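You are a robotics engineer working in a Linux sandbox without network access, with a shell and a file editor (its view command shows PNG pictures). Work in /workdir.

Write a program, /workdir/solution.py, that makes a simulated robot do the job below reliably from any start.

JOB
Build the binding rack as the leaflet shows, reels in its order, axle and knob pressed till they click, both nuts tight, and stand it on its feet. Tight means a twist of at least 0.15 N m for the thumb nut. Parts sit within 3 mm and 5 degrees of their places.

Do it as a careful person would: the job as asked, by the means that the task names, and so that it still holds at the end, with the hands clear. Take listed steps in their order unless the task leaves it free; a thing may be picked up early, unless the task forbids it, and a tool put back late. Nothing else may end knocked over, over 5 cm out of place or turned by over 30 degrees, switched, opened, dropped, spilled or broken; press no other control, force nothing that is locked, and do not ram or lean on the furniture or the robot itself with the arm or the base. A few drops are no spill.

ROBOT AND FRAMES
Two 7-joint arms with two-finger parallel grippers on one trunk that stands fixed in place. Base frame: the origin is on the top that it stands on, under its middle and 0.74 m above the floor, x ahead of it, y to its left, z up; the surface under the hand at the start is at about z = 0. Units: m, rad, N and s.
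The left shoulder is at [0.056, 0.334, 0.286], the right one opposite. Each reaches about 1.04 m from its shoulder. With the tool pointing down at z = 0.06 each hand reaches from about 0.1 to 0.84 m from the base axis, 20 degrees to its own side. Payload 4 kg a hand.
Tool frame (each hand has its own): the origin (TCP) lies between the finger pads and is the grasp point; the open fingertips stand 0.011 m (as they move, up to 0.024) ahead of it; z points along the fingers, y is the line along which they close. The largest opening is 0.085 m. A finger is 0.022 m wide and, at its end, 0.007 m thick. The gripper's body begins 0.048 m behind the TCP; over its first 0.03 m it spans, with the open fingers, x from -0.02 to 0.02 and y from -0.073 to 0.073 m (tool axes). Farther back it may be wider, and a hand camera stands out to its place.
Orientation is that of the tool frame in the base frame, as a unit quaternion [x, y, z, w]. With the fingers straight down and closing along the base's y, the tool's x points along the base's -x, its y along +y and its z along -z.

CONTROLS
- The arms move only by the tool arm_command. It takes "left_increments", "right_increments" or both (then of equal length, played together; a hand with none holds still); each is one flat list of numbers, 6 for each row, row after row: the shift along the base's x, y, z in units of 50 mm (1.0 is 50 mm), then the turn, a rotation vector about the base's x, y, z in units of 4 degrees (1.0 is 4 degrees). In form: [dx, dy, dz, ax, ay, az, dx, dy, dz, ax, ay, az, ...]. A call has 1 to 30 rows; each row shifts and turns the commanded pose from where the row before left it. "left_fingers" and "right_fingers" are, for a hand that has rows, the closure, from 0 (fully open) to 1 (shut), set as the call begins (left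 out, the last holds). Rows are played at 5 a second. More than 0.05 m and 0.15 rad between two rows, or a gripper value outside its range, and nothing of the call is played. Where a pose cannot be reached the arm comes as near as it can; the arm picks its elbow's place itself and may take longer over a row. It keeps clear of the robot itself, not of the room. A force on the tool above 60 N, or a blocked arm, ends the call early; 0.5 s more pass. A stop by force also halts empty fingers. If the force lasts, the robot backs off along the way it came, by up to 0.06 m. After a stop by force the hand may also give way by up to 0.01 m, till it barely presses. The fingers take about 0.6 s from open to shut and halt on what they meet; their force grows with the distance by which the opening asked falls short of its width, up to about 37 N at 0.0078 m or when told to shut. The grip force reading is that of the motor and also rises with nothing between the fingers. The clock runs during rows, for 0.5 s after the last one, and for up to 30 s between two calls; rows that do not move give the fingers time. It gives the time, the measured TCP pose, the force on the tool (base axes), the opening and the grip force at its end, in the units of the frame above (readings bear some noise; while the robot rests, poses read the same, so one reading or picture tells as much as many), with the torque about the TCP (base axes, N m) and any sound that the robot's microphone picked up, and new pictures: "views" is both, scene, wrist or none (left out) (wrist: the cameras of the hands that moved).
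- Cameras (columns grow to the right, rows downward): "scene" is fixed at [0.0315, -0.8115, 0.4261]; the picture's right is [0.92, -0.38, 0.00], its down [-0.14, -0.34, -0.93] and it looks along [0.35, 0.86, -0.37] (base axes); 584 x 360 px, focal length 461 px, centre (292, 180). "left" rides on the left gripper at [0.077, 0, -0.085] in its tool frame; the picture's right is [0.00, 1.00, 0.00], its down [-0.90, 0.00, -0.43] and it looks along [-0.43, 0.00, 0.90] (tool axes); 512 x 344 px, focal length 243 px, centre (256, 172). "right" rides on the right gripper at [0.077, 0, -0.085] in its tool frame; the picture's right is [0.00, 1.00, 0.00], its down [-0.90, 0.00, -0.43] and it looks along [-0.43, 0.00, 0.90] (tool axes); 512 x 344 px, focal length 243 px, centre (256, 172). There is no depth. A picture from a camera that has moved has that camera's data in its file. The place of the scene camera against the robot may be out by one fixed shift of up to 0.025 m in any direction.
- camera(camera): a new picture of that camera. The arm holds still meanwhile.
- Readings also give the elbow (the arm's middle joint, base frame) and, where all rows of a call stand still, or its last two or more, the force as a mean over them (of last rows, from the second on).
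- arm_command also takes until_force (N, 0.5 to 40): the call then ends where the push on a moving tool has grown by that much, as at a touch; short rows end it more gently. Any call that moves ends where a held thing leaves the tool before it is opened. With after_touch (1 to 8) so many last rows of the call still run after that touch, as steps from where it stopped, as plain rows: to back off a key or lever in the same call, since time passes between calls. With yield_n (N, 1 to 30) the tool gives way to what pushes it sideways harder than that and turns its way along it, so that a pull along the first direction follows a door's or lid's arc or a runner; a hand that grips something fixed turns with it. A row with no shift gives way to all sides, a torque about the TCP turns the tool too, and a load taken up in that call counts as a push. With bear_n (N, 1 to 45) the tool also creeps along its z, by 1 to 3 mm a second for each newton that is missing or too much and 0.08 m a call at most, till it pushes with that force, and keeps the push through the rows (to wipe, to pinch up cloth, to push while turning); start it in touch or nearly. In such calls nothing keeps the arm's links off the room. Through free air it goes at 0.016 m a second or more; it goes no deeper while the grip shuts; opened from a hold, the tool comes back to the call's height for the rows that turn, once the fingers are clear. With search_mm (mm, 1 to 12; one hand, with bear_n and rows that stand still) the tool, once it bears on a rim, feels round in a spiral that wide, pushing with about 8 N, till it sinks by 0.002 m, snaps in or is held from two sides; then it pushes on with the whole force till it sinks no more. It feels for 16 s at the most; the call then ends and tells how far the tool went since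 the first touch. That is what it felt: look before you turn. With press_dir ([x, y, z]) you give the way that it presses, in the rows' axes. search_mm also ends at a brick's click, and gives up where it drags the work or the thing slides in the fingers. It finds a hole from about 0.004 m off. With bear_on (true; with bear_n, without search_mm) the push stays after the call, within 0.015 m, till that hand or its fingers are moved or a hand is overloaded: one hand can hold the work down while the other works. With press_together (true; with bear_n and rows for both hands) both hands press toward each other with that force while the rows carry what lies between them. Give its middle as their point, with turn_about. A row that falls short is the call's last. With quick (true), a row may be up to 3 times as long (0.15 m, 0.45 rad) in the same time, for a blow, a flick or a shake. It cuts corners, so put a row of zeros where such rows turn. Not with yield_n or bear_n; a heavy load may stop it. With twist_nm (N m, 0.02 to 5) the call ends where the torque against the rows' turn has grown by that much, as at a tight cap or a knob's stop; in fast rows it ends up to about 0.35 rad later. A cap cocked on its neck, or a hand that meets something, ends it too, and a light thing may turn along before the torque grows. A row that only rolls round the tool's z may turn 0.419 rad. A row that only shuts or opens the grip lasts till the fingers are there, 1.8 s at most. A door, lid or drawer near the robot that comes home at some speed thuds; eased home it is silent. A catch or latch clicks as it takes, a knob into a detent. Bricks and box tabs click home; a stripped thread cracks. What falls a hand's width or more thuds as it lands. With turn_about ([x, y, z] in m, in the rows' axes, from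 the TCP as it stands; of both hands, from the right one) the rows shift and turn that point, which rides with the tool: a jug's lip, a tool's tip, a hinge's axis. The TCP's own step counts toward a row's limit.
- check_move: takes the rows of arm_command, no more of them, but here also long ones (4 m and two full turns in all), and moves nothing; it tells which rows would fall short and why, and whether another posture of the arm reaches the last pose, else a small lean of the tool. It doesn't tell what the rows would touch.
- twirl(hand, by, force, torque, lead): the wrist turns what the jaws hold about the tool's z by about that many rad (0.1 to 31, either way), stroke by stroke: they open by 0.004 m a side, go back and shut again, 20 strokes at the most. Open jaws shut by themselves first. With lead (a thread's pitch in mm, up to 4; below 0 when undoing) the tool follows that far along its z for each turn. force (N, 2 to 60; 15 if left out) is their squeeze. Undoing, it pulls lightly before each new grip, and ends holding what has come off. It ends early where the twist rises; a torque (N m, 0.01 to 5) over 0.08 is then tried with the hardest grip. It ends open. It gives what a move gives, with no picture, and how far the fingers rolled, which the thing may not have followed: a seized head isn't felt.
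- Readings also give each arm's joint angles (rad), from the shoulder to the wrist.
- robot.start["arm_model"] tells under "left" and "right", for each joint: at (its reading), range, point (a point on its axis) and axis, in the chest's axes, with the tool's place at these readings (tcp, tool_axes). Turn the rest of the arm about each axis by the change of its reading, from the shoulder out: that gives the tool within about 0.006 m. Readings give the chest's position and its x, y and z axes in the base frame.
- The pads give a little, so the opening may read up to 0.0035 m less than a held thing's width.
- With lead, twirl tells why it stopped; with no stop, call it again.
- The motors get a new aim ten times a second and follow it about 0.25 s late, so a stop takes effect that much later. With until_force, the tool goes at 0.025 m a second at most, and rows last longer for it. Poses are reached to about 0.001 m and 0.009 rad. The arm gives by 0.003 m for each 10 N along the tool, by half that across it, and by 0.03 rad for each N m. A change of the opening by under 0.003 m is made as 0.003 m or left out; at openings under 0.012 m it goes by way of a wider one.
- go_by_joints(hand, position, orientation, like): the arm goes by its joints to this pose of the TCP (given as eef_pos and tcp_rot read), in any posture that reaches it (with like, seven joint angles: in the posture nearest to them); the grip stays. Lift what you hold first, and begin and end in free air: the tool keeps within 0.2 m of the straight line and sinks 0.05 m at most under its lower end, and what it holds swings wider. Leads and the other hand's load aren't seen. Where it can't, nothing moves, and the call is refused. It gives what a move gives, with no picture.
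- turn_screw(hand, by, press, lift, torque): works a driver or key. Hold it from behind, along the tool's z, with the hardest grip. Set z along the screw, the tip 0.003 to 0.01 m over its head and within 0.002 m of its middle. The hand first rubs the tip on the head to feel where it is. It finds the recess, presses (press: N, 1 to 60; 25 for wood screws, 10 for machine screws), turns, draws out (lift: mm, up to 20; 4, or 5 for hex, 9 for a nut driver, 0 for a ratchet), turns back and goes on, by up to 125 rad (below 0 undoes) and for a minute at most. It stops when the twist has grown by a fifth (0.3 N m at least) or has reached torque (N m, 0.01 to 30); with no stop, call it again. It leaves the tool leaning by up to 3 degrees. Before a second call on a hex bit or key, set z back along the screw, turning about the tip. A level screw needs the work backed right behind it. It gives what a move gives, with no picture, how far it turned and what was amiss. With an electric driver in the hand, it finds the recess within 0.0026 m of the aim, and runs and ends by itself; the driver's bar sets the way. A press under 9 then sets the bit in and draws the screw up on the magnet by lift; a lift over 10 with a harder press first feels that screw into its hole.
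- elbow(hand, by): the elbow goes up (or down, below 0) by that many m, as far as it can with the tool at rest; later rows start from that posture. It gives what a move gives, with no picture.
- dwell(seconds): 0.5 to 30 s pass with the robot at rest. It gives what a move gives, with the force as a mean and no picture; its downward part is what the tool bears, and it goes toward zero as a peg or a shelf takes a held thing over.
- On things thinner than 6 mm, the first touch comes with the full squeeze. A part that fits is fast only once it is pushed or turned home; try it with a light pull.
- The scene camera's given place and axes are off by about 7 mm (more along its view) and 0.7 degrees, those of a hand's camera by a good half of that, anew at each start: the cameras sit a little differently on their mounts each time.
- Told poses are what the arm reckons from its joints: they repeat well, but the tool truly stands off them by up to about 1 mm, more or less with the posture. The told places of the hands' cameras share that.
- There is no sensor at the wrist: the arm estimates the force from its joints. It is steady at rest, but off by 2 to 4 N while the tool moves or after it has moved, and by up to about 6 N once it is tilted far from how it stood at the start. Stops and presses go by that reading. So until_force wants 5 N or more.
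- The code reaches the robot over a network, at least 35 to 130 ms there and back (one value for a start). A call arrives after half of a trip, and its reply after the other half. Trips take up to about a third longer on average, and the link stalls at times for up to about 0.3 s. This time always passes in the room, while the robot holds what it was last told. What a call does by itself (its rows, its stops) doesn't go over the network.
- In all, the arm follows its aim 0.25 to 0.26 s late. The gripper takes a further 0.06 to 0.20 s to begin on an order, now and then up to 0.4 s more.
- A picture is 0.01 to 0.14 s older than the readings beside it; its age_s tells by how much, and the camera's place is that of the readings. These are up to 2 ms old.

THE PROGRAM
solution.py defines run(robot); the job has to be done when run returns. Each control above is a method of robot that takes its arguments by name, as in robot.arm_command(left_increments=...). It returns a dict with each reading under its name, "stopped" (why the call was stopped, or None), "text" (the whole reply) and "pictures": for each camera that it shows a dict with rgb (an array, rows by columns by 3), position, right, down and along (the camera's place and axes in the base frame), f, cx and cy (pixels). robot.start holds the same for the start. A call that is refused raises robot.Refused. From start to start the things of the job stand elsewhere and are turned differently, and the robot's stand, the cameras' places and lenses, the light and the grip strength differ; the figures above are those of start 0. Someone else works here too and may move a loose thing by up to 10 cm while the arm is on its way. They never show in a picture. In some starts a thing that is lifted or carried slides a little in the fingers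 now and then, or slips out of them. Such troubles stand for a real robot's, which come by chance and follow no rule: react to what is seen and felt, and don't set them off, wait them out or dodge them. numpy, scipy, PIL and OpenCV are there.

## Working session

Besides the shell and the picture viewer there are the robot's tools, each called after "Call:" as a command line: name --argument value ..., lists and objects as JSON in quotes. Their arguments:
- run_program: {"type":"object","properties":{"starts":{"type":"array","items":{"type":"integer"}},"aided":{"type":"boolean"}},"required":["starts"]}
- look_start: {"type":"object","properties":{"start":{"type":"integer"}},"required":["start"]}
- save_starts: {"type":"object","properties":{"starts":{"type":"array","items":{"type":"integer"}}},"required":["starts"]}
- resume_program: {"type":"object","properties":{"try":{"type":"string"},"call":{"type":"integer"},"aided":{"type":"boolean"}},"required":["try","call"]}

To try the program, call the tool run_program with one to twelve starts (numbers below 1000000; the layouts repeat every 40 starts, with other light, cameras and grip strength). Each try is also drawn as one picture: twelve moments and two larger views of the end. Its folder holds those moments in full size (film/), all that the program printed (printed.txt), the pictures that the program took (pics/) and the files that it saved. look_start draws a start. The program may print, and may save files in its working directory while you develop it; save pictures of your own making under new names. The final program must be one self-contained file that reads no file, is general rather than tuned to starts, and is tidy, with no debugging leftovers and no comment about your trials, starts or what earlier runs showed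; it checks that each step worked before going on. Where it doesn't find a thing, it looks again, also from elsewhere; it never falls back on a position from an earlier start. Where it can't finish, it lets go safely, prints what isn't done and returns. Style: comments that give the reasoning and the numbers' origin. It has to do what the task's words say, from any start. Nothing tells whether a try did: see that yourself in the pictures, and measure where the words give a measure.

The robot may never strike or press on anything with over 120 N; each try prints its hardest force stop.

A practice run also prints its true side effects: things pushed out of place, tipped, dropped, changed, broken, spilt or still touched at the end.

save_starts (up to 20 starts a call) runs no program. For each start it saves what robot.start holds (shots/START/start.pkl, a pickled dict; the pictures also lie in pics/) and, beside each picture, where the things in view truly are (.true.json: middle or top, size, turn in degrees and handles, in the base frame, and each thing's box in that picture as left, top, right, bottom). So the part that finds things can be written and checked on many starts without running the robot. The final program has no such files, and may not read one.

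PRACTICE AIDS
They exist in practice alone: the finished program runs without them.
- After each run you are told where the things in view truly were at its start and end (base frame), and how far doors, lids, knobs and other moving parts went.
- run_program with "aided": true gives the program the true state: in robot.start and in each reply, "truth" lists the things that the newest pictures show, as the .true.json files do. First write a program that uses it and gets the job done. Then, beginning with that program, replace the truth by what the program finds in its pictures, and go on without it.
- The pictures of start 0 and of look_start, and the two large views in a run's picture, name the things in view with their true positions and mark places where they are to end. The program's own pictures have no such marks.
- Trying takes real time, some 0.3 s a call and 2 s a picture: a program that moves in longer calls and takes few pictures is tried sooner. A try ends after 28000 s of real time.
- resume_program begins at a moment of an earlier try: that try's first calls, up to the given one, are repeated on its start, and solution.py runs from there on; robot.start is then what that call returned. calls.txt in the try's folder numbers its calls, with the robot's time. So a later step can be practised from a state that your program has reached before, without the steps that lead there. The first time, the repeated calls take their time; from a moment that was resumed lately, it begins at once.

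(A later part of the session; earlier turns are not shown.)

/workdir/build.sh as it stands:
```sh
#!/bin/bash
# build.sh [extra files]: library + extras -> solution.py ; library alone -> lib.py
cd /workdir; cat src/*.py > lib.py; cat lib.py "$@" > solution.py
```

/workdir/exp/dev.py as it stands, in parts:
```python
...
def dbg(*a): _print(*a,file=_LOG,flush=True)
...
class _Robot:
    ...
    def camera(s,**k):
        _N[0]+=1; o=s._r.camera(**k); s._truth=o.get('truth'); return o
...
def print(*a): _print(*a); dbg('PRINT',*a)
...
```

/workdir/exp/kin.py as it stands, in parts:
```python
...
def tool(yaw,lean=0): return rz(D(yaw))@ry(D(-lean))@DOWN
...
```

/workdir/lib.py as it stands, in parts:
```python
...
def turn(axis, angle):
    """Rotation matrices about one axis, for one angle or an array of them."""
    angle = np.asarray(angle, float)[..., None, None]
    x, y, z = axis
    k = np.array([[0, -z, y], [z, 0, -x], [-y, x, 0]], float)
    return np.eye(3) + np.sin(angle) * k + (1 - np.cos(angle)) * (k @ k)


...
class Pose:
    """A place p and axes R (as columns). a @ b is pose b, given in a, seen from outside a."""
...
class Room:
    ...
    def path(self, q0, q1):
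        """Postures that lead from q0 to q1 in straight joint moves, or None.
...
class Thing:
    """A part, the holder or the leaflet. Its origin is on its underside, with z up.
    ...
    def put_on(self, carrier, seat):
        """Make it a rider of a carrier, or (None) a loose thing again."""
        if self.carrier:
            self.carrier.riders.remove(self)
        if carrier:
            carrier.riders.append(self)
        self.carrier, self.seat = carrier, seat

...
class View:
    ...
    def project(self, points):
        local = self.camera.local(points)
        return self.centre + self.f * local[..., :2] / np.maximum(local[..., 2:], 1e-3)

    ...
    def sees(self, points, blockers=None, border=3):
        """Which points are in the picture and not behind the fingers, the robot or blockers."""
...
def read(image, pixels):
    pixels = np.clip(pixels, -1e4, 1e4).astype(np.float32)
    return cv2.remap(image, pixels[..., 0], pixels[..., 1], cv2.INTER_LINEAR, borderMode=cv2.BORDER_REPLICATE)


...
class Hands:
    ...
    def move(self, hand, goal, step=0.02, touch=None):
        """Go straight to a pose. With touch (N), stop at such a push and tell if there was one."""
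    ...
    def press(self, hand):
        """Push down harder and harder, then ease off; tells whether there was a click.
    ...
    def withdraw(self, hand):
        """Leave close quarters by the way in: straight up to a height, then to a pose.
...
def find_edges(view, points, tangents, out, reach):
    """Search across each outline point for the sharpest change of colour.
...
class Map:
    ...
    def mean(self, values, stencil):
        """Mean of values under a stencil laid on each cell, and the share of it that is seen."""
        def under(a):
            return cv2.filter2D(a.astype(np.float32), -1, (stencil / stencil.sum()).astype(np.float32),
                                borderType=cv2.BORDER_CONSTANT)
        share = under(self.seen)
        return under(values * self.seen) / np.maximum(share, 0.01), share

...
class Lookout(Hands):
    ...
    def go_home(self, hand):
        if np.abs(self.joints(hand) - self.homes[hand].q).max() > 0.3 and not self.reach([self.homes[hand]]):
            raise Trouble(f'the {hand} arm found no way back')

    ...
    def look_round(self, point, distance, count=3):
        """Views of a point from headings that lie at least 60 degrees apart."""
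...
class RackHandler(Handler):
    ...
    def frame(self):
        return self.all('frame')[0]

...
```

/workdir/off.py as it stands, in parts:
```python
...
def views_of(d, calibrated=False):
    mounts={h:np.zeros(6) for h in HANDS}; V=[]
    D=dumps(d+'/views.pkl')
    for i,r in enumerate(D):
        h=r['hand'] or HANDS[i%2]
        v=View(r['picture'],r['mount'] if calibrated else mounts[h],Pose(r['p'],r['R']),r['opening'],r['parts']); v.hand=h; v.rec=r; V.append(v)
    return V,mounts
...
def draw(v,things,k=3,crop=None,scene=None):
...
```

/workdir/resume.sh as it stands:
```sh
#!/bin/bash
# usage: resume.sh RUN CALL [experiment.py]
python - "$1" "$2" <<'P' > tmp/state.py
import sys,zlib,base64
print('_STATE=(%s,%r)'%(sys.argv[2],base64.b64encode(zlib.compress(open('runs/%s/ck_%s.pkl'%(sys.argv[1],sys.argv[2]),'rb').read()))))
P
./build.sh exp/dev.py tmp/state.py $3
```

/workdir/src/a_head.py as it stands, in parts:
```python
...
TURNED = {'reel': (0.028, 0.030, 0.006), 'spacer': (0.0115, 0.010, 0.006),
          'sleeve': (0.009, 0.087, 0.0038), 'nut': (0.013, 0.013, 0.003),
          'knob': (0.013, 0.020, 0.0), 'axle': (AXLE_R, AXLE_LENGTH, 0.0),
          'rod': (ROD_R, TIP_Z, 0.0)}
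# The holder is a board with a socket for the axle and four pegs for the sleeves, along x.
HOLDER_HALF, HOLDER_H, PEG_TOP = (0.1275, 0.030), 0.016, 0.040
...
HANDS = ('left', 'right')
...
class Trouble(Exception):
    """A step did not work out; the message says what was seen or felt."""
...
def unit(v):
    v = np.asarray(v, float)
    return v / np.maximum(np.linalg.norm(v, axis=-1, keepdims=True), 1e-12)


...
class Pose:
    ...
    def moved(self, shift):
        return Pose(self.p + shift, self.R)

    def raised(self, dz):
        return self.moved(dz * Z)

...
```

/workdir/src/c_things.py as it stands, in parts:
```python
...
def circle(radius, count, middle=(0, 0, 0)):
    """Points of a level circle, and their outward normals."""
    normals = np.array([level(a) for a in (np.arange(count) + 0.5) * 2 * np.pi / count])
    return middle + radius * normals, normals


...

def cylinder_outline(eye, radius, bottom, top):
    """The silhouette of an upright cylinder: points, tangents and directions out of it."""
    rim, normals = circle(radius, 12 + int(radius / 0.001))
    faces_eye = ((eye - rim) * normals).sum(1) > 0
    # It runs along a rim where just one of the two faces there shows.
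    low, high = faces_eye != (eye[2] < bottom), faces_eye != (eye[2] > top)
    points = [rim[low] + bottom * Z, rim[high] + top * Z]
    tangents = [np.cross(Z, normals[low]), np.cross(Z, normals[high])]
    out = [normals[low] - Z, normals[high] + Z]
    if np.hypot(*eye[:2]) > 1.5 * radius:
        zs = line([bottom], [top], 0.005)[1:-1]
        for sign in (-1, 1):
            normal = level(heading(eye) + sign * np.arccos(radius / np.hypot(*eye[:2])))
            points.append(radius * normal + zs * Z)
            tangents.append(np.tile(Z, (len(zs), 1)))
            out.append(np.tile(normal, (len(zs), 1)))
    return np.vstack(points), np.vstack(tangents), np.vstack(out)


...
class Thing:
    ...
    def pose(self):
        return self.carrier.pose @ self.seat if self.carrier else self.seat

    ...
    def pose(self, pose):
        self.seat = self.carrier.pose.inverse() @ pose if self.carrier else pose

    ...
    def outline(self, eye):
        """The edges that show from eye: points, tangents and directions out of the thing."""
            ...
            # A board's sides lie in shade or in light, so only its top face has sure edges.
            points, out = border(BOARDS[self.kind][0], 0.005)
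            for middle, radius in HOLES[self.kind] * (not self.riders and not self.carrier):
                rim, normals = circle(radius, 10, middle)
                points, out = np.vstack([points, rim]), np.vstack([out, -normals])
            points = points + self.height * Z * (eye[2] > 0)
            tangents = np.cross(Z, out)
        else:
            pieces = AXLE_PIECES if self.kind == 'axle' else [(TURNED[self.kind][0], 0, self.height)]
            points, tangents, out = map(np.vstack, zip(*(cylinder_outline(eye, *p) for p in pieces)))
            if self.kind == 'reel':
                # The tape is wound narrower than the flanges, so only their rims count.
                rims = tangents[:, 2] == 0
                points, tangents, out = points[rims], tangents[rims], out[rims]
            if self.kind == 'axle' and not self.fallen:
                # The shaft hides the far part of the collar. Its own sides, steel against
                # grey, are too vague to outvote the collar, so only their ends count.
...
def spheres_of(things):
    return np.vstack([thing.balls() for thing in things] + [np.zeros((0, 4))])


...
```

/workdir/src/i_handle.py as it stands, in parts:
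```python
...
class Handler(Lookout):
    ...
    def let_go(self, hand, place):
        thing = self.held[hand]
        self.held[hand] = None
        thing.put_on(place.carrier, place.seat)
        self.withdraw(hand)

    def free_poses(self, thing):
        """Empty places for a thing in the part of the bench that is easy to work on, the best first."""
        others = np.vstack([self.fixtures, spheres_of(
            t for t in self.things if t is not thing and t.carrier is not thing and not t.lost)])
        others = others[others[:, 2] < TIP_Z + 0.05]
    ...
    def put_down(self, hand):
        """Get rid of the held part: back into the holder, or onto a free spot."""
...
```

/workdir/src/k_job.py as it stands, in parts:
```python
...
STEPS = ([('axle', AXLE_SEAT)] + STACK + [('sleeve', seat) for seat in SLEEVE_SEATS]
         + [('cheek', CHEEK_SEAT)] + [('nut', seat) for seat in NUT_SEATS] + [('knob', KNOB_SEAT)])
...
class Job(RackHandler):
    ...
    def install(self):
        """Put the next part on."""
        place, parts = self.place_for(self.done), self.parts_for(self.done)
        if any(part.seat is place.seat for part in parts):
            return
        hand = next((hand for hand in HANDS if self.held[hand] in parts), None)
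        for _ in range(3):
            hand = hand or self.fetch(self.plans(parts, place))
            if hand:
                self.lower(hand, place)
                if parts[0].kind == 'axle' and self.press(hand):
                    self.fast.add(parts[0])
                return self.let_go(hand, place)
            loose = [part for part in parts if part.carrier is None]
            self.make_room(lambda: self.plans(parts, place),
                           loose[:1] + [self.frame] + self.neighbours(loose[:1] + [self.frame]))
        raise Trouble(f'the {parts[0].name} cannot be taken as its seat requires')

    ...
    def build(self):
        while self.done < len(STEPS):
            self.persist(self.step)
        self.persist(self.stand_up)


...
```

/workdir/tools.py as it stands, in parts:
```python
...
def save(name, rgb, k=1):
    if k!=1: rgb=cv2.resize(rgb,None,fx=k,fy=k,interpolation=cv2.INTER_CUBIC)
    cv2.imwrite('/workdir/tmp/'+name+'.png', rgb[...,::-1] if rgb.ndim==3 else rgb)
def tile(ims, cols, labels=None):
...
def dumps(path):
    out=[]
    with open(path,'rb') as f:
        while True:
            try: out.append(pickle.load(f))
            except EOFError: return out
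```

```bash
cd /workdir && cat tmp/d2.txt; cat tmp/v.py; python - <<'P'
import pickle,sys
sys.path.insert(0,'/workdir')
from tools import *
D=dumps('runs/023_start2/views.pkl')
for r in D:
    print(r['n'],r['hand'],r['stack'][2:4],[(t['name'],t['centre'],t.get('tilt')) for t in r['truth'] if t['name'] in('axle knob','thumb nut')])
P
```

```text
7 FAIL the hands cannot get at the teal reel as they need to cpu 45 t 154 ax:l0/0.4 sp:r38/0.2 re:r38/0.2 sp:l38/0.3 re:l38/0.5 sp:l38/1.0 ROOM(teal reel 39s)
9 OK cpu 24 t 519 ax:l0/0.2 sp:l38/0.5 re:l38/0.2 sp:l38/0.6 re:r38/0.2 sp:r38/0.2 re:r38/0.2 sp:r38/0.2 re:l38/0.2 sp:r38/0.4 sl:l38/0.4 sl:l38/0.2 sl:l38/0.2 sl:l38/0.2 ch:l0/0.3 nu:l0/0.2 RACK:r55/0.3[3]@0.46,0.10,-91 turn l 4.6 nu:l38/0.2 RACK:l55/0.1[3]@0.46,0.10,-91 turn r 4.6 kn:r0/0.6 ROOM(frame RACK:l0/0.3[7]@0.46,0.10,-91 5s) RACK:l68/0.7[9]@0.38,0.07,-45
10 OK cpu 24 t 598 ax:l0/0.2 sp:l38/1.3 re:l38/2.2 sp:l38/1.3 ROOM(yellow reel re:r0/0.2 1s) re:l38/0.2 sp:l38/1.4 re:l38/3.3 sp:r38/0.2 re:r38/0.2 sp:r38/0.3 sl:r38/0.4 sl:l38/0.3 sl:l0/0.2 sl:l0/0.2 ch:r0/1.0 nu:l0/0.2 RACK:l55/0.2[3]@0.17,-0.13,123 turn r 4.6 nu:l38/0.2 RACK:r55/0.2[3]@0.17,-0.13,123 turn l 4.6 kn:r0/0.6 ROOM(frame RACK:r0/0.0[7]@0.17,-0.13,123 5s) RACK:r-68/1.4[9]@0.24,-0.13,180
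12 OK cpu 40 t 542 ax:l0/0.1 sp:l38/0.4 re:r38/0.2 sp:l38/0.6 re:l38/0.9 sp:l38/0.8 re:l38/0.9 sp:r38/0.2 re:l38/0.4 ROOM(spacer RACK:l38/0.3[4]@0.43,0.18,-89 14s) sp:l0/1.4 sl:l38/0.2 sl:l38/0.2 sl:l38/0.2 sl:l38/0.2 ch:l25/1.4 nu:l0/0.6 RACK:r55/0.3[3]@0.38,0.08,-135 turn l 4.6 nu:l38/0.4 RACK:r55/0.3[3]@0.38,0.08,-135 turn l 4.6 kn:r0/0.3 ROOM(frame RACK:l0/0.3[7]@0.38,0.08,-135 7s) RACK:l68/1.0[9]@0.38,0.07,-45
13 OK cpu 30 t 537 ax:l0/0.2 sp:r38/0.2 re:r38/0.2 sp:r38/0.2 re:r38/0.2 sp:r38/0.4 re:r38/0.5 sp:r38/0.5 re:r38/0.3 sp:r38/0.3 sl:r38/0.6 sl:r38/0.6 sl:l0/0.2 sl:l0/0.1 ch:r0/1.0 nu:l0/0.2 RACK:r55/0.2[3]@0.38,-0.13,-103 turn l 4.6 nu:r38/1.1 RACK:l55/0.3[3]@0.38,-0.13,-103 turn r 4.6 kn:r0/0.3 ROOM(frame RACK:r0/0.1[7]@0.38,-0.13,-103 13s) RACK:r-55/1.5[9]@0.38,-0.12,-135
14 FAIL the hands cannot get at the spacer as they need to cpu 21 t 26 ax:l0/0.2 ROOM(spacer 20s)
17 OK cpu 27 t 524 ax:l0/0.2 sp:r38/0.2 re:r38/0.3 sp:r38/0.4 re:r38/0.3 sp:r38/0.2 re:r38/0.2 sp:r38/0.3 re:r38/0.2 sp:r0/0.3 sl:r38/0.8 sl:r38/0.6 sl:r38/0.6 sl:r38/0.8 ch:r0/2.2 nu:r0/0.3 RACK:l68/0.3[3]@0.39,-0.11,-22 turn r 4.6 nu:l38/0.2 RACK:l55/0.2[3]@0.39,-0.11,-22 turn r 4.6 kn:r38/0.4 ROOM(frame RACK:r20/0.3[7]@0.39,-0.11,-22 9s) RACK:r55/1.1[9]@0.38,-0.12,-135
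22 OK cpu 20 t 514 ax:l0/0.2 sp:l38/0.5 re:l38/2.7 sp:l38/0.6 re:l38/1.8 sp:l38/0.8 re:l38/1.3 sp:l38/1.3 re:l38/1.0 sp:r38/0.2 sl:l38/0.2 sl:l38/0.2 sl:l38/0.1 sl:l38/0.1 ch:l25/0.1 nu:l38/0.1 ROOM(frame RACK:r38/0.4[4]@0.27,0.29,-36 3s) RACK:r55/0.1[3]@0.34,0.07,-45 turn l 4.6 nu:l0/0.7 RACK:l55/0.3[3]@0.34,0.07,-45 turn r 4.6 kn:l0/0.8 RACK:l68/1.1[9]@0.34,0.07,-45
import sys
from tools import *
# v.py RUN cols scale n1 n2 ... : tiles dumped views by call number (or negative index)
run,cols,k=sys.argv[1],int(sys.argv[2]),float(sys.argv[3])
D=dumps('runs/%s/views.pkl'%run)
ims=[];L=[]
for a in sys.argv[4:]:
    n=int(a); r=D[n] if n<0 else next(r for r in D if r['n']==n)
    ims.append(cv2.resize(r['picture']['rgb'],None,fx=k,fy=k,interpolation=cv2.INTER_CUBIC)); L.append(r['n'])
save('a',tile(ims,cols,L))
627 left ['bring', 'lower'] [('thumb nut', [0.355, 0.133, 0.261], 4), ('thumb nut', [0.316, 0.248, 0.007], 0), ('axle knob', [0.456, -0.029, 0.01], 0)]
639 right ['grasp_rack', 'g'] [('thumb nut', [0.356, 0.133, 0.215], 0), ('thumb nut', [0.316, 0.248, 0.007], 0)]
647 left ['screw', 'tighten'] [('thumb nut', [0.356, 0.133, 0.215], 0), ('thumb nut', [0.316, 0.248, 0.007], 0)]
739 left ['take', 'g'] [('thumb nut', [0.357, 0.134, 0.209], 0), ('thumb nut', [0.316, 0.248, 0.007], 0)]
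742 left ['take', 'g'] [('thumb nut', [0.357, 0.134, 0.209], 0), ('thumb nut', [0.316, 0.248, 0.007], 0)]
753 left ['bring', 'lower'] [('thumb nut', [0.357, 0.134, 0.209], 0), ('thumb nut', [0.42, 0.065, 0.259], 0)]
764 left ['grasp_rack', 'g'] [('thumb nut', [0.357, 0.134, 0.209], 0)]
774 right ['screw', 'tighten'] [('thumb nut', [0.357, 0.134, 0.209], 0), ('thumb nut', [0.352, 0.03, 0.215], 0)]
877 left ['take', 'g'] [('thumb nut', [0.36, 0.136, 0.209], 0), ('thumb nut', [0.35, 0.033, 0.209], 0), ('axle knob', [0.456, -0.029, 0.01], 0)]
880 left ['take', 'g'] [('thumb nut', [0.36, 0.136, 0.209], 0), ('thumb nut', [0.35, 0.033, 0.209], 0), ('axle knob', [0.456, -0.029, 0.01], 0)]
891 left ['bring', 'lower'] [('thumb nut', [0.36, 0.136, 0.209], 0), ('thumb nut', [0.35, 0.033, 0.209], 0), ('axle knob', [0.427, 0.081, 0.262], 0)]
894 left ['bring', 'lower'] [('thumb nut', [0.36, 0.136, 0.209], 0), ('thumb nut', [0.35, 0.033, 0.209], 0), ('axle knob', [0.419, 0.082, 0.268], 6)]
908 left ['press_home', 'g'] []
918 left ['press_home', 'g'] []
930 left ['press_home', 'g'] []
940 left ['press_home', 'g'] []
950 left ['press_home', 'g'] []
965 left ['press_home', 'g'] []
975 left ['press_home', 'g'] []
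987 left ['press_home', 'g'] []
```

```bash
cd /workdir && cat > tmp/k1.py <<'P'
from off import *
V,M=views_of('runs/023_start2',True)
ims=[]
for n in (877,880,891,894):
    v=next(v for v in V if v.rec['n']==n)
    T=[Thing(k,Pose(p,R)) for k,nm,p,R,l in v.rec['things'] if k=='knob']
    u=(v.project(T[0].middle)*6).astype(int)
    a=cv2.resize(v.rgb,None,fx=6,fy=6,interpolation=cv2.INTER_CUBIC); b=draw(v,T,6)
    for im in (a,b):
        im=(255*(im/255.)**0.6).astype(np.uint8)
        ims.append(im[max(u[1]-200,0):u[1]+200,u[0]-200:u[0]+200])
save('a',tile(ims[::2]+ims[1::2],4))
P
./py tmp/k1.py
```

```text
(no output)
```

View /workdir/tmp/a.png

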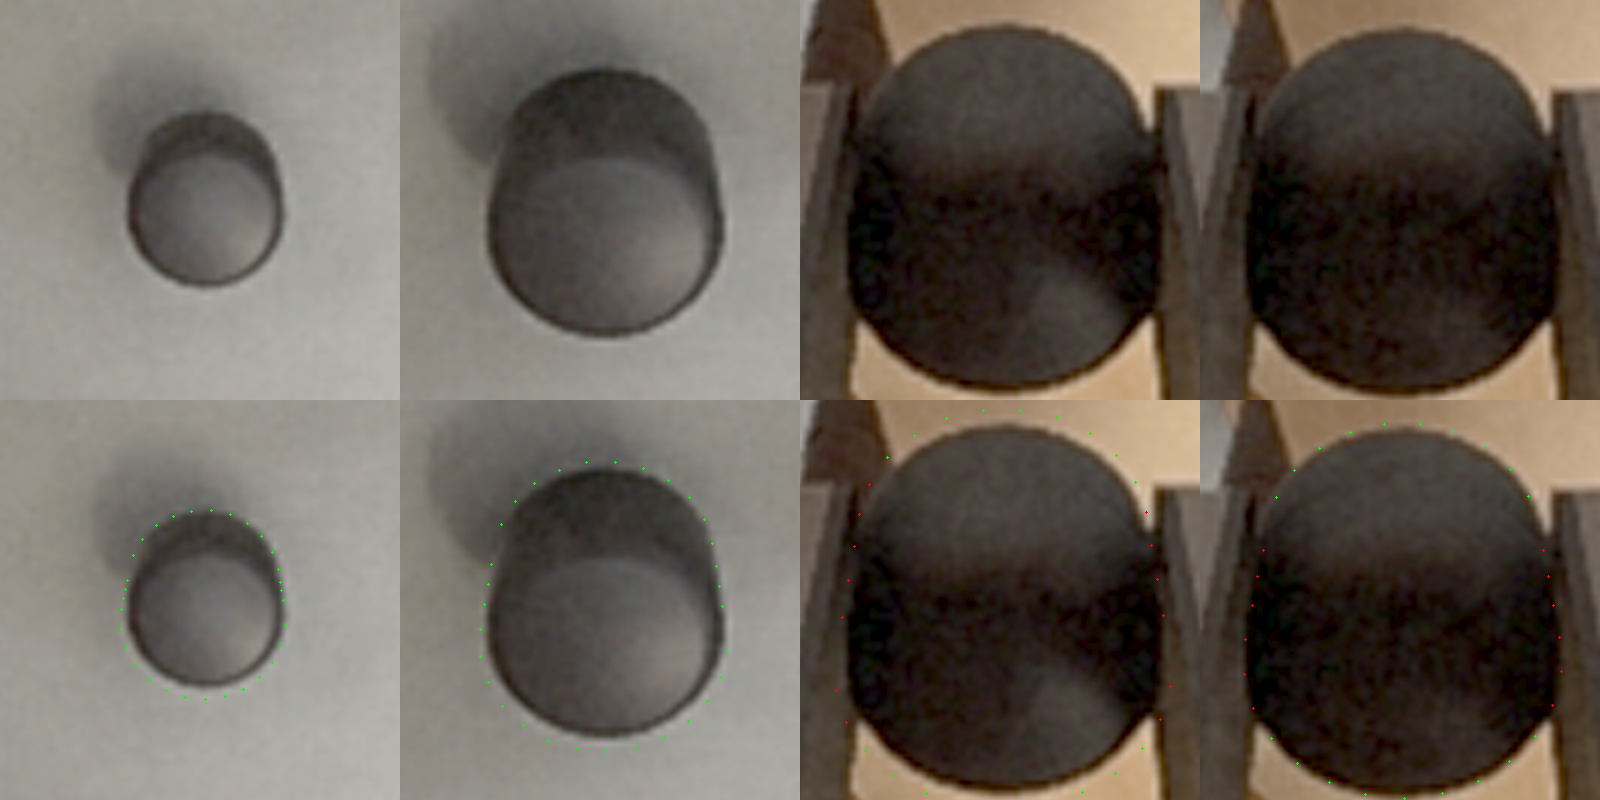

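```bash
cd /workdir && cat > tmp/k1.py <<'P'
from off import *
V,M=views_of('runs/023_start2',True)
ims=[]
for n,kind in ((742,'nut'),(753,'nut'),(627,'nut'),(774,'nut')):
    v=next(v for v in V if v.rec['n']==n)
    T=[Thing(k,Pose(p,R)) for k,nm,p,R,l in v.rec['things'] if k==kind]
    T=[min(T,key=lambda t:np.linalg.norm(t.middle-v.tool.p))]
    u=(v.project(T[0].middle)*6).astype(int)
    a=cv2.resize(v.rgb,None,fx=6,fy=6,interpolation=cv2.INTER_CUBIC); b=draw(v,T,6)
    for im in (a,b):
        im=(255*(im/255.)**0.6).astype(np.uint8)
        ims.append(im[max(u[1]-200,0):u[1]+200,u[0]-200:u[0]+200])
save('a',tile(ims[::2]+ims[1::2],4))
P
./py tmp/k1.py
```

```text
(no output)
```

View /workdir/tmp/a.png

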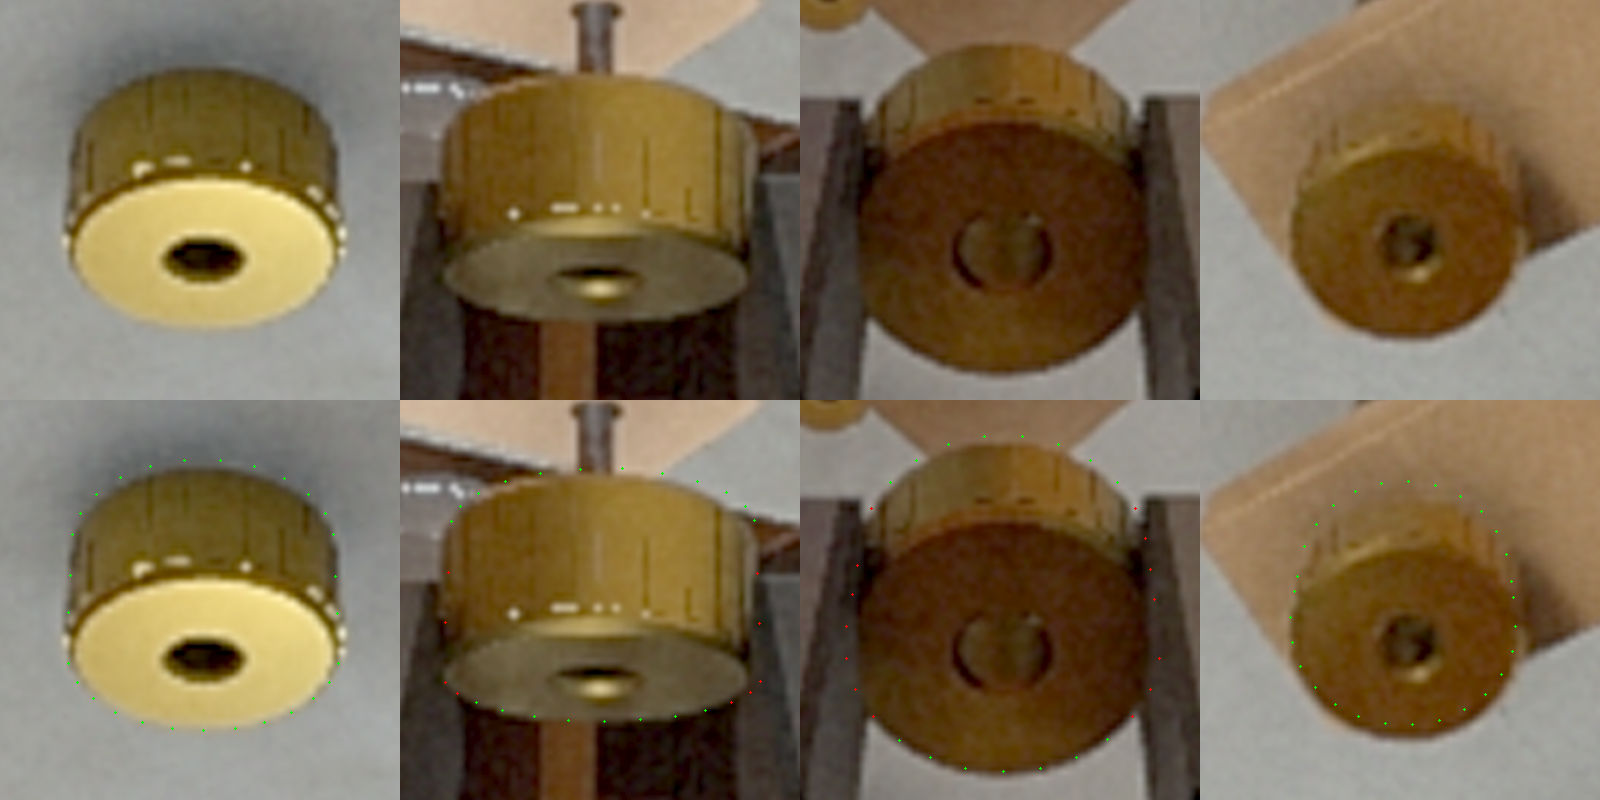

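```bash
cd /workdir && python - <<'P'
s=open('src/c_things.py').read()
a=s.index("def cylinder_outline"); b=s.index("    if np.hypot(*eye[:2]) > 1.5 * radius:")
s=s[:a]+'''def cylinder_outline(eye, radius, bottom, top, roundings=(0, 0)):
    """The silhouette of an upright cylinder: points, tangents and directions out of it."""
    rim, normals = circle(radius, 12 + int(radius / 0.001))
    faces_eye = ((eye - rim) * normals).sum(1) > 0
    points, tangents, out = [], [], []
    for z, up, rounding in zip((bottom, top), (-1, 1), roundings):
        # It runs along a rim where just one of the two faces there shows.
        shows = faces_eye != (up * (eye[2] - z) > 0)
        tangents.append(np.cross(Z, normals[shows]))
        out.append(normals[shows] + up * Z)
        # On a rounded rim, it runs where the ray grazes the rounding.
        core = rim[shows] + z * Z - rounding * out[-1]
        grazed = unit(np.cross(tangents[-1], core - eye))
        points.append(core + rounding * grazed * np.sign((grazed * out[-1]).sum(1, keepdims=True)))
'''+s[b:]
s=s.replace("[(TURNED[self.kind][0], 0, self.height)]","[\n                (TURNED[self.kind][0], 0, self.height, ROUNDINGS.get(self.kind, (0, 0)))]")
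open('src/c_things.py','w').write(s)
s=open('src/a_head.py').read()
s=s.replace("# The holder is a board","# Radius by which their lower and upper rims are rounded.\nROUNDINGS = {}\n# The holder is a board")
open('src/a_head.py','w').write(s)
P
./build.sh; cat > tmp/k2.py <<'P'
from off import *
from scipy.optimize import minimize
data={}
for run in ['017_start2','017_start3','017_start4','019_start2','023_start2']+[os.path.basename(d) for d in glob.glob('runs/016_*')]:
    V,M=views_of('runs/'+run,True)
    for v in V:
        st=v.rec['stack']
        if 'take' in st or 'bring' in st or 'lower' in st:
            T=[Thing(k,Pose(p,R)) for k,nm,p,R,l in v.rec['things']]
            t=min(T,key=lambda t:np.linalg.norm(t.middle-v.tool.p))
            if t.kind not in('spacer','reel','sleeve','nut','knob'): continue
            held=np.linalg.norm(t.middle-v.tool.p)<0.06 and t.pose.p[2]>0.1
            if not held and 'take' not in st: continue
            if run=='023_start2' and v.rec['n'] in (627,894): continue
            data.setdefault(t.kind,[]).append((v,t,held,[o for o in T if o is not t]))
for kind,L in data.items():
    # linear least squares: unknown dR, b0, b1, dH + per-view dx, dy
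    rows=[];rhs=[];W=[];n=len(L)
    R0,H0,B=TURNED[kind]; par=np.zeros(4)
    def setp(p): lib.TURNED[kind]=(R0+p[0],H0+p[3],B); lib.ROUNDINGS[kind]=(p[1],p[2])
    for it,reach in enumerate((5,3,2,2)):
        A=[];b=[];W=[]
        for i,(v,t,held,others) in enumerate(L):
            setp(par); pts,tan,out=t.outline(v.camera.p); seen=v.sees(pts,None if held else spheres_of(others),border=6)
            if seen.sum()<5: continue
            miss,con,gain=find_edges(v,pts[seen],tan[seen],out[seen],reach)
            J=np.zeros((seen.sum(),4+2*n))
            for k in range(4):
                p=par.copy(); p[k]+=1e-6; setp(p); q=t.outline(v.camera.p)[0]
                if len(q)==len(pts): J[:,k]=((q-pts)[seen]*gain).sum(1)/1e-6
            J[:,4+2*i:6+2*i]=gain[:,:2]
            A.append(J);b.append(miss);W.append(np.clip((con-3)/12,0,1))
        A=np.vstack(A);b=np.concatenate(b);W=np.concatenate(W); x=np.zeros(A.shape[1])
        prior=np.r_[0.0003,0.01,0.01,0.00001,[0.001]*(2*n)]**-2*0.1
        for sc in np.geomspace(reach,0.4,6):
            w=W/(1+((b-A@x)/sc)**2); x=np.linalg.solve(A.T@(w[:,None]*A)+np.diag(prior),A.T@(w*b)-prior*np.r_[par,np.zeros(2*n)])
        par+=x[:4]
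        for i,(v,t,held,o) in enumerate(L): t.pose=t.pose.moved([*x[4+2*i:6+2*i],0])
    print(kind,n,'dR,b0,b1,dH',(par*1000).round(2),'inl %.2f'%((np.abs(b-A@x)<0.5)[W>0.3].mean()),'rms %.2f'%np.sqrt((w*(b-A@x)**2).sum()/w.sum()))
    setp(np.zeros(4))
P
./py tmp/k2.py
```

```text
spacer 46 dR,b0,b1,dH [0.37 1.86 0.65 0.  ] inl 0.92 rms 0.19
reel 39 dR,b0,b1,dH [-0.23  0.79  0.97  0.04] inl 0.77 rms 0.28
sleeve 29 dR,b0,b1,dH [0.27 1.14 0.23 0.02] inl 0.88 rms 0.20
nut 7 dR,b0,b1,dH [-0.54 -0.76  0.4  -0.  ] inl 0.75 rms 0.32
knob 2 dR,b0,b1,dH [-0.14  0.44  4.38  0.  ] inl 0.98 rms 0.10
```

```bash
cd /workdir && python - <<'P'
s=open('tmp/k2.py').read()
s=s.replace("lib.ROUNDINGS[kind]=(p[1],p[2])","lib.ROUNDINGS[kind]=(p[1],p[2]) if kind=='knob' else (p[1],p[1])")
s=s.replace("np.r_[0.0003,0.01,0.01,0.00001,","np.r_[0.000001,0.01,0.01,0.000001,")
s=s.replace("    setp(np.zeros(4))","""    E={0:[],1:[]}
    for v,t,held,o in L:
        c=[x['centre'] for x in v.rec['truth'] or [] if KIND.get(x['name'])==kind]
        if c:
            e=min((t.middle-x for x in c),key=np.linalg.norm)
            if np.linalg.norm(e)<0.005: E[int(held)].append(e@turn(Z,v.tool.yaw)*1000)
    for k in E:
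        if E[k]: print('   held' if k else '   bench',len(E[k]),np.mean(E[k],0).round(2),np.std(E[k],0).round(2))
    setp(np.zeros(4))""")
open('tmp/k2.py','w').write(s)
P
./py tmp/k2.py
```

```text
spacer 46 dR,b0,b1,dH [0.   0.52 0.   0.  ] inl 0.85 rms 0.23
   bench 20 [-0.25  0.4   0.  ] [0.57 0.41 0.  ]
   held 26 [-1.14  0.26  0.3 ] [0.76 0.47 0.51]
reel 39 dR,b0,b1,dH [0.   1.25 0.   0.  ] inl 0.75 rms 0.29
   bench 18 [-0.21  0.5   0.06] [0.83 0.84 0.23]
   held 21 [-0.77  0.33  0.6 ] [1.27 0.37 0.53]
sleeve 29 dR,b0,b1,dH [0.   0.23 0.   0.  ] inl 0.70 rms 0.34
   bench 11 [ 0.17  0.12 -0.5 ] [0.94 0.65 0.  ]
   held 18 [-0.07 -0.23 -0.33] [0.48 0.57 0.37]
nut 7 dR,b0,b1,dH [0.   0.98 0.   0.  ] inl 0.76 rms 0.31
   bench 3 [-1.37  0.26 -0.5 ] [1.73 0.05 0.  ]
   held 4 [-1.11  0.24 -1.22] [0.81 0.24 1.29]
knob 2 dR,b0,b1,dH [ 0.   -0.87  5.82  0.  ] inl 0.98 rms 0.10
   bench 1 [-0.69  0.02  0.  ] [0. 0. 0.]
   held 1 [-1.02 -0.09 -0.2 ] [0. 0. 0.]
```

```bash
cd /workdir && python - <<'P'
def rep(f,a,b):
    s=open('src/'+f).read(); assert s.count(a)==1,(f,a,s.count(a)); open('src/'+f,'w').write(s.replace(a,b))
rep('a_head.py',"ROUNDINGS = {}","ROUNDINGS = {'reel': (0.001, 0.001), 'spacer': (0.0005, 0.0005), 'nut': (0.0008, 0.0008), 'knob': (0.0003, 0.0045)}")
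rep('i_handle.py','''        thing.put_on(place.carrier, place.seat)
        self.withdraw(hand)
''','''        thing.put_on(place.carrier, place.seat)
        self.heard.clear()
        self.withdraw(hand)
        if 'thud' in self.heard:
            thing.lost = True
            raise Trouble(f'the {thing.name} fell when it was let go')
''')
rep('k_job.py',"if parts[0].kind == 'axle' and self.press(hand):","if parts[0].kind in ('axle', 'knob') and self.press(hand):")
P
cat > exp/x1.py <<'P'
def experiment(job,extra):
    job.move('left',job.pose('left').raised(0.03))
    job.put_down('left')
    STEPS[15:]=STEPS[17:]
    job.build()
    for h in HANDS: job.go_home(h)
    dbg(job.look_round(job.frame.middle,0.4,1), job.robot._truth)
P
./resume.sh 019_start2 623 exp/x1.py
```

```text
(no output)
```

Call:
resume_program --try "019_start2" --call 623 --aided true

```text
start 2: the program ran to its end; ended at 968 s after 91 calls; force stops 0; side effects: none; picture: runs/024_start2/film.png
truly, at the start (base frame, m): rack frame middle [0.39, 0.083, 0.107], turned -87.0 degrees; spacer ring middle [0.471, -0.274, 0.005], turned 38.0 degrees; binding reel middle [0.221, -0.153, 0.015], turned 92.0 degrees; spacer ring middle [0.345, -0.116, 0.005], turned 119.0 degrees; binding reel middle [0.214, -0.072, 0.015], turned -110.0 degrees; spacer ring middle [0.484, 0.149, 0.005], turned 7.0 degrees; binding reel middle [0.306, -0.248, 0.015], turned -67.0 degrees; spacer ring middle [0.127, -0.198, 0.005], turned -21.0 degrees; binding reel middle [0.388, -0.256, 0.015], turned 0.0 degrees; spacer ring middle [0.447, -0.173, 0.005], turned 167.0 degrees; rail sleeve middle [0.419, 0.429, 0.06], turned -100.0 degrees; rail sleeve middle [0.41, 0.38,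 0.06], turned -100.0 degrees; rail sleeve middle [0.401, 0.33, 0.06], turned -100.0 degrees; rail sleeve middle [0.392, 0.281, 0.06], turned -100.0 degrees; end cheek middle [0.181, 0.111, 0.007], turned -86.0 degrees; reel axle middle [0.429, 0.481, 0.11], turned -100.0 degrees
truly, at the end (base frame, m): rack frame middle [0.244, -0.066, 0.059], turned -45.0 degrees; spacer ring middle [0.277, -0.034, 0.091], turned 135.0 degrees; binding reel middle [0.291, -0.02, 0.091], turned -45.0 degrees; spacer ring middle [0.305, -0.006, 0.091], turned 135.0 degrees; binding reel middle [0.262, -0.048, 0.091], turned -45.0 degrees; spacer ring middle [0.19, -0.12, 0.09], turned -46.0 degrees; binding reel middle [0.233, -0.077, 0.091], turned -45.0 degrees; spacer ring middle [0.219, -0.091, 0.091], turned -45.0 degrees; binding reel middle [0.205, -0.106, 0.09], turned -86.0 degrees; spacer ring middle [0.248, -0.062, 0.091], turned 133.0 degrees; rail sleeve middle [0.255, -0.129, 0.017], turned -44.0 degrees; rail sleeve middle [0.181, -0.055, 0.017], turned -45.0 degrees; rail sleeve middle [0.317, -0.067, 0.017], turned 135.0 degrees; rail sleeve middle [0.243, 0.006, 0.017], turned 136.0 degrees; end cheek middle [0.182, -0.128, 0.059], turned -45.0 degrees; thumb nut middle [0.241, -0.052, 0.007], turned -8.0 degrees
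```

```bash
cd /workdir && cut -c1-200 runs/024_start2/dev.txt | sed -n '1,200p'; tail -2 runs/024_start2/dev.txt | cut -c1-3000
```

```text
  624 t836 r10 arm_c l 4  [0.3561 0.1329 0.272 ] F [ 1.3  0.6 -0.5] w 0.0239  
== put_down left nut
## ckpt 624 lower 15
  625 t839 r14 go_by l   [0.2214 0.0106 0.2776] F [ 1.4  0.  -1.1] w 0.0239 dq 0.05 
  626 t841 r17 go_by l   [ 0.2399 -0.0519  0.0665] F [ 1.  -0.4 -0.3] w 0.0239 dq 0.03 
    measure_hold v628 nut None 15/1.00 15/1.00 15/1.00 15/1.00 15/1.00 15/1.00 moved [-0.   0.3  0.2] turn [0.1 0.  0. ] est-true [-0.4  1.9 -1.9] tilt 4
  629 t844 r21 arm_c l 4  [ 0.2403 -0.0517  0.0414] F [-0.7 -0.3  0.3] w 0.0239  
  630 t845 r23 arm_c l 3  [ 0.2407 -0.0526  0.0344] F [-0.2  0.1 -0.5] w 0.0239  
  632 t846 r25 arm_c l 2  [ 0.2408 -0.0516  0.0353] F [-0.1  0.1 -0.5] w 0.0239  
  634 t849 r28 arm_c l 5 {'until_force': 7.0} [ 0.2407 -0.0516  0.0275] F [-0.1  1.3 -0.1] w 0.0239  ["stopped in row 4 (left hand): the force on the tool changed by as much as was asked; the commande
    lower -> nut off seat [ 0.2  0.4 -2.1] cpu 0
  635 t850 r29 arm_c l 1 {'left_fingers': 0.54} [ 0.2407 -0.0516  0.0274] F [-0.1  0.9 -0.7] w 0.0393  
  636 t851 r30 arm_c l 4  [ 0.2406 -0.0513  0.0422] F [ 0.3  0.5 -1. ] w 0.0393  
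  637 t852 r31 arm_c l 4  [ 0.2404 -0.0526  0.067 ] F [-0.1  0.7 -0.8] w 0.0393  
## ckpt 637 step 15
  638 t855 r33 go_by l   [ 0.4061 -0.0612  0.1705] F [ 0.3 -0.6 -1.6] w 0.0393 dq 0.01 
  639 t856 r34 go_by l   [ 0.4562 -0.0279  0.1591] F [ 0.4  0.5 -1.6] w 0.0393 dq 0.03 
== take knob [ 0.4559 -0.0282 -0.    ] left lean 0 side -45 cost 0.46
    measure v641 knob True 31/1.00 31/1.00 31/1.00 moved [-0.1 -0.7 -0. ] turn [0. 0. 0.] est-true [-0.1  0.1 -0. ] tilt 0
  642 t859 r36 arm_c l 7  [ 0.4563 -0.0292  0.0744] F [-0.3 -0.1  0.4] w 0.0393  
    measure v644 knob True 31/0.97 31/0.97 31/0.97 moved [-0.1  0.3 -0. ] turn [0. 0. 0.] est-true [-0.2  0.4 -0. ] tilt 0
  645 t861 r38 arm_c l 4  [ 0.4548 -0.0283  0.0409] F [-1.5  0.9 -0.3] w 0.0393  
  646 t863 r40 arm_c l 5 {'until_force': 10.0} [ 0.4563 -0.0285  0.029 ] F [ 0.2  1.4 -1. ] w 0.0393  
  647 t864 r41 arm_c l 3  [ 0.4564 -0.0286  0.0291] F [ 0.1  0.9 -0.6] w 0.0393  
  649 t866 r42 arm_c l 1 {'left_fingers': 1.0} [ 0.4555 -0.0282  0.0294] F [ 0.2  1.5 -1.2] w 0.0255  
  650 t868 r45 arm_c l 6  [ 0.4555 -0.0283  0.0741] F [ 1.3  1.4 -1.7] w 0.0255  
  651 t870 r48 arm_c l 7  [ 0.4565 -0.0287  0.1598] F [-0.9  0.9 -1.7] w 0.0255  
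## ckpt 651 lower 15
  652 t871 r50 go_by l   [0.4227 0.0199 0.2513] F [ 2.   0.1 -0.4] w 0.0255 dq 0.01 
  653 t872 r51 go_by l   [0.4272 0.0811 0.2821] F [ 1.3  0.  -1.1] w 0.0255 dq 0.01 
    measure_hold v655 knob None 17/1.00 17/1.00 17/1.00 17/1.00 17/1.00 17/1.00 moved [ 0.2  0.2 -0.1] turn [ 0.  -0.1  0. ] est-true [-0.3  0.6 -0.8] tilt 0
    measure v655 frame True 241/0.76 242/0.76 242/0.76 moved [0.5 0.1 0. ] turn [-0.   0.   0.5] est-true [-0.5 -0.4  0. ] tilt 0 dyaw 0.5
  656 t875 r55 arm_c l 4  [0.4269 0.0816 0.256 ] F [ 1.2 -0.7 -1.1] w 0.0255  
  657 t876 r57 arm_c l 3  [0.4262 0.0818 0.2494] F [ 0.8  0.3 -0.3] w 0.0255  
  659 t878 r74 arm_c l 8 {'until_force': 7.0} [0.4266 0.0817 0.2332] F [0.3 0.2 0.6] w 0.0255  ["stopped in row 6 (left hand): the force on the tool changed by as much as was asked; the commanded pose
    lower -> knob off seat [-0.2  0.1  1.7] cpu 0
  660 t879 r85 arm_c l 2  [0.4267 0.0817 0.2332] F [-0.2  0.6  3.8] w 0.0255  
  661 t880 r96 arm_c l 2  [0.4269 0.0815 0.2331] F [-0.9  1.   7.4] w 0.0255  
  662 t881 r107 arm_c l 2  [0.4273 0.0811 0.2331] F [-1.5  1.3 11. ] w 0.0255  
  663 t882 r119 arm_c l 2  [0.4278 0.081  0.2331] F [-1.8  1.1 15.3] w 0.0255  
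  664 t883 r131 arm_c l 2  [0.4275 0.0814 0.2323] F [-1.6  2.2 17.1] w 0.0255  ['heard: snap']
  665 t885 r155 arm_c l 5  [0.427  0.0819 0.2322] F [0.6 0.7 0.7] w 0.0255  
  666 t886 r163 arm_c l 1 {'left_fingers': 0.54} [0.427  0.0819 0.2322] F [1.  0.2 0.3] w 0.04  
  667 t887 r164 arm_c l 5  [0.4267 0.0818 0.2568] F [ 1.9  0.6 -1.8] w 0.04  
  668 t889 r165 arm_c l 4  [0.4274 0.0813 0.2813] F [ 0.4  0.4 -1.9] w 0.04  
## ckpt 668 stand_up 16
== make_room ['frame']
  669 t894 r171 arm_c l 1 {'left_fingers': 0.32} [0.4272 0.0812 0.2812] F [ 0.4  0.4 -1.8] w 0.058  
  670 t896 r173 go_by l   [0.3925 0.0816 0.3233] F [ 0.2  0.4 -0.4] w 0.058 dq 0.01 
== grasp_rack left lean 0 [ 0.     -0.035   0.2128] cost 0.11 route 7 frame [0.4275 0.0814 0.    ] yaw -90
    measure v672 frame True 320/0.81 320/0.82 320/0.82 moved [0.1 0.3 0. ] turn [-0.  -0.  -0.2] est-true [-0.4 -0.1  0. ] tilt 0 dyaw 0.3
  673 t899 r175 arm_c l 5  [0.3924 0.0819 0.2726] F [0.2 0.1 0.9] w 0.058  
  674 t902 r177 arm_c l 14 {'until_force': 10.0} [0.3922 0.0818 0.2127] F [ 0.4  0.7 -0.5] w 0.058  
  675 t903 r178 arm_c l 3  [0.3923 0.0818 0.213 ] F [ 0.4  0.7 -0.5] w 0.058  
  677 t906 r191 arm_c l 1 {'left_fingers': 1.0} [0.3932 0.0824 0.2132] F [0.1 0.9 0. ] w 0.0439  
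  678 t907 r201 arm_c l 3  [0.3928 0.0828 0.2166] F [ 1.1  1.  -5.7] w 0.0439  
  679 t909 r219 arm_c l 7  [0.3741 0.0645 0.2205] F [ 1.2  0.3 -6.1] w 0.0439  
  680 t911 r238 arm_c l 7  [0.3589 0.049  0.2187] F [ 0.9  0.8 -5.1] w 0.0439  
  681 t912 r249 arm_c l 3  [0.3597 0.0493 0.216 ] F [ 1.2  1.4 -3.1] w 0.0439  
  682 t914 r265 arm_c l 6 {'until_force': 10.0} [0.3596 0.049  0.2137] F [ 0.9  0.9 -1. ] w 0.0439  ["stopped in row 6 (left hand): the force on the tool changed by as much as was asked; the commanded
  683 t915 r269 arm_c l 1 {'left_fingers': 0.32} [0.3597 0.0493 0.2128] F [ 1.3  0.5 -0.5] w 0.058  
  684 t917 r270 arm_c l 8  [0.359  0.0489 0.3242] F [ 0.  -0.1 -0.6] w 0.058  
    measure v686 frame True 318/0.81 318/0.81 318/0.81 moved [ 0.3 -0.4  0. ] turn [ 0.  -0.   0.1] est-true [-0.1  0.4  0. ] tilt 0 dyaw -0.1
    make_room -> cpu 4
  687 t920 r273 arm_c l 1 {'left_fingers': 0.18} [0.3589 0.049  0.3238] F [-0.1  0.1 -0.9] w 0.0699  
  688 t922 r275 go_by l   [0.3962 0.0999 0.2668] F [ 0.7  0.9 -0.6] w 0.0699 dq 0.02 
  689 t924 r276 go_by l   [0.4476 0.1645 0.1666] F [-1.8  2.5  1.6] w 0.0699 dq 0.01 
== grasp_rack left lean 68 [-0.0015  0.0083  0.1257] cost 0.98 route 9 frame [0.3842 0.0737 0.    ] yaw -45
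    measure v691 frame True 455/0.72 454/0.71 454/0.71 moved [ 0.2  0.2 -0. ] turn [-0.   0.  -0.2] est-true [0.1 0.7 0. ] tilt 0 dyaw -0.3
  692 t926 r279 arm_c l 5  [0.4217 0.1256 0.1486] F [-0.4  2.5  1.1] w 0.0699  
  693 t930 r281 arm_c l 14 {'until_force': 10.0} [0.3893 0.0813 0.1257] F [-1.7  3.1 -0.3] w 0.0699  
  694 t931 r282 arm_c l 3  [0.3895 0.0815 0.1258] F [-1.7  3.1 -0.3] w 0.0699  
  696 t934 r296 arm_c l 1 {'left_fingers': 1.0} [0.3892 0.0806 0.1258] F [-2.   4.   0.1] w 0.0541  
  697 t935 r319 arm_c l 7  [0.3646 0.0563 0.147 ] F [-0.6  2.1 -3. ] w 0.0541  
  698 t937 r344 arm_c l 7  [0.3359 0.0272 0.1589] F [-1.6  2.   0. ] w 0.0541  
  699 t939 r364 arm_c l 7  [ 0.305  -0.003   0.1608] F [-0.8  0.8  3.9] w 0.0541  
  700 t941 r389 arm_c l 7  [ 0.2759 -0.0311  0.1481] F [-0.6  0.  -4.4] w 0.0541  
  701 t943 r410 arm_c l 7  [ 0.2511 -0.0567  0.1304] F [ 0.9 -0.2 -2.6] w 0.0541  
  702 t945 r425 arm_c l 7  [ 0.2288 -0.0784  0.1022] F [ 0.2 -0.6 -4.1] w 0.0541  
  703 t947 r433 arm_c l 6 {'until_force': 10.0} [ 0.2288 -0.0788  0.0997] F [-0.3  0.7  4. ] w 0.0541  
  704 t949 r438 arm_c l 1 {'left_fingers': 0.18} [ 0.2288 -0.0787  0.1001] F [-0.2  0.4 -0.3] w 0.0699  
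  705 t951 r441 arm_c l 8  [ 0.186 -0.095  0.197] F [ 0.4 -0.3 -0.1] w 0.0699  
    measure v707 frame True 457/0.68 459/0.68 459/0.68 moved [0.3 0.3 0. ] turn [ 0.  -0.   0.1] est-true [70.7 70.6 48. ] tilt 90 dyaw -0.2
  708 t956 r445 go_by l   [0.4194 0.243  0.3235] F [ 1.6 -0.8 -0.8] w 0.0699 dq 0.03 
  709 t960 r447 go_by l   [0.2365 0.5069 0.4503] F [ 1.9 -0.1 -1.8] w 0.0699 dq 0.04 
  710 t962 r448 arm_c l 1 {'left_fingers': 0.0} [0.2366 0.5069 0.4502] F [ 1.9 -0.1 -1.9] w 0.0853  
  711 t964 r450 go_by l   [0.4084 0.346  0.4028] F [1.6 0.5 0.7] w 0.0853 dq 0.04 
  712 t967 r451 go_by l   [0.3974 0.0519 0.3349] F [ 1.  -0.4 -0.4] w 0.0853 dq 0.01 
[<<run_path>.View object at 0x7f3e6bf62b50>] [{'name': 'rack frame', 'centre': [0.244, -0.066, 0.059], 'size': [0.144, 0.118, 0.215], 'yaw': -45.0, 'tilt': 90, 'foot_top_z': [-0.001, 0.118]}, {'name':
real 452 s, cpu 8 s
[<<run_path>.View object at 0x7f3e6bf62b50>] [{'name': 'rack frame', 'centre': [0.244, -0.066, 0.059], 'size': [0.144, 0.118, 0.215], 'yaw': -45.0, 'tilt': 90, 'foot_top_z': [-0.001, 0.118]}, {'name': 'binding reel', 'centre': [0.291, -0.02, 0.091], 'size': [0.056, 0.056, 0.03], 'yaw': -45.0, 'tilt': 90, 'foot_top_z': [0.056, 0.127]}, {'name': 'spacer ring', 'centre': [0.305, -0.006, 0.091], 'size': [0.024, 0.024, 0.01], 'yaw': 135.0, 'tilt': 90, 'foot_top_z': [0.077, 0.106]}, {'name': 'binding reel', 'centre': [0.262, -0.048, 0.091], 'size': [0.056, 0.056, 0.03], 'yaw': -45.0, 'tilt': 90, 'foot_top_z': [0.053, 0.129]}, {'name': 'binding reel', 'centre': [0.233, -0.077, 0.091], 'size': [0.056, 0.056, 0.03], 'yaw': -45.0, 'tilt': 90, 'foot_top_z': [0.051, 0.13]}, {'name': 'binding reel', 'centre': [0.205, -0.106, 0.09], 'size': [0.056, 0.056, 0.03], 'yaw': -86.0, 'tilt': 90, 'foot_top_z': [0.062, 0.119]},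 {'name': 'rail sleeve', 'centre': [0.255, -0.129, 0.017], 'size': [0.019, 0.019, 0.087], 'yaw': -44.0, 'tilt': 90, 'foot_top_z': [0.004, 0.029]}, {'name': 'rail sleeve', 'centre': [0.181, -0.055, 0.017], 'size': [0.019, 0.019, 0.087], 'yaw': -45.0, 'tilt': 90, 'foot_top_z': [0.003, 0.03]}, {'name': 'rail sleeve', 'centre': [0.317, -0.067, 0.017], 'size': [0.019, 0.019, 0.087], 'yaw': 135.0, 'tilt': 90, 'foot_top_z': [0.004, 0.03]}, {'name': 'rail sleeve', 'centre': [0.243, 0.006, 0.017], 'size': [0.019, 0.019, 0.087], 'yaw': 136.0, 'tilt': 90, 'foot_top_z': [0.006, 0.028]}, {'name': 'end cheek', 'centre': [0.182, -0.128, 0.059], 'size': [0.144, 0.118, 0.014], 'yaw': -45.0, 'tilt': 90, 'foot_top_z': [0.0, 0.118]}, {'name': 'reel axle', 'centre': [0.244, -0.067, 0.092], 'size': [0.018, 0.018, 0.213], 'yaw': -45.0, 'tilt': 90, 'foot_top_z': [0.079, 0.104]}, {'name': 'thumb nut', 'centre': [0.241, -0.052, 0.007], 'size': [0.026, 0.026, 0.013], 'yaw': -8.0, 'tilt': 0, 'foot_top_z': [0.0, 0.013]}, {'name': 'thumb nut', 'centre': [0.316, 0.248, 0.007], 'size': [0.026, 0.026, 0.013], 'yaw': 114.0, 'tilt': 0, 'foot_top_z': [0.0, 0.013]}, {'name': 'axle knob', 'centre': [0.169, -0.141, 0.091], 'size': [0.026, 0.026, 0.02], 'yaw': 135.0, 'tilt': 90, 'foot_top_z': [0.073, 0.109]}, {'name': 'rack leaflet', 'centre': [0.628, 0.027, 0.133], 'size': [0.42, 0.193, 0.265], 'yaw': -90.0, 'tilt': 0, 'foot_top_z': [0.0, 0.265]}]
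real 452 s, cpu 8 s
```

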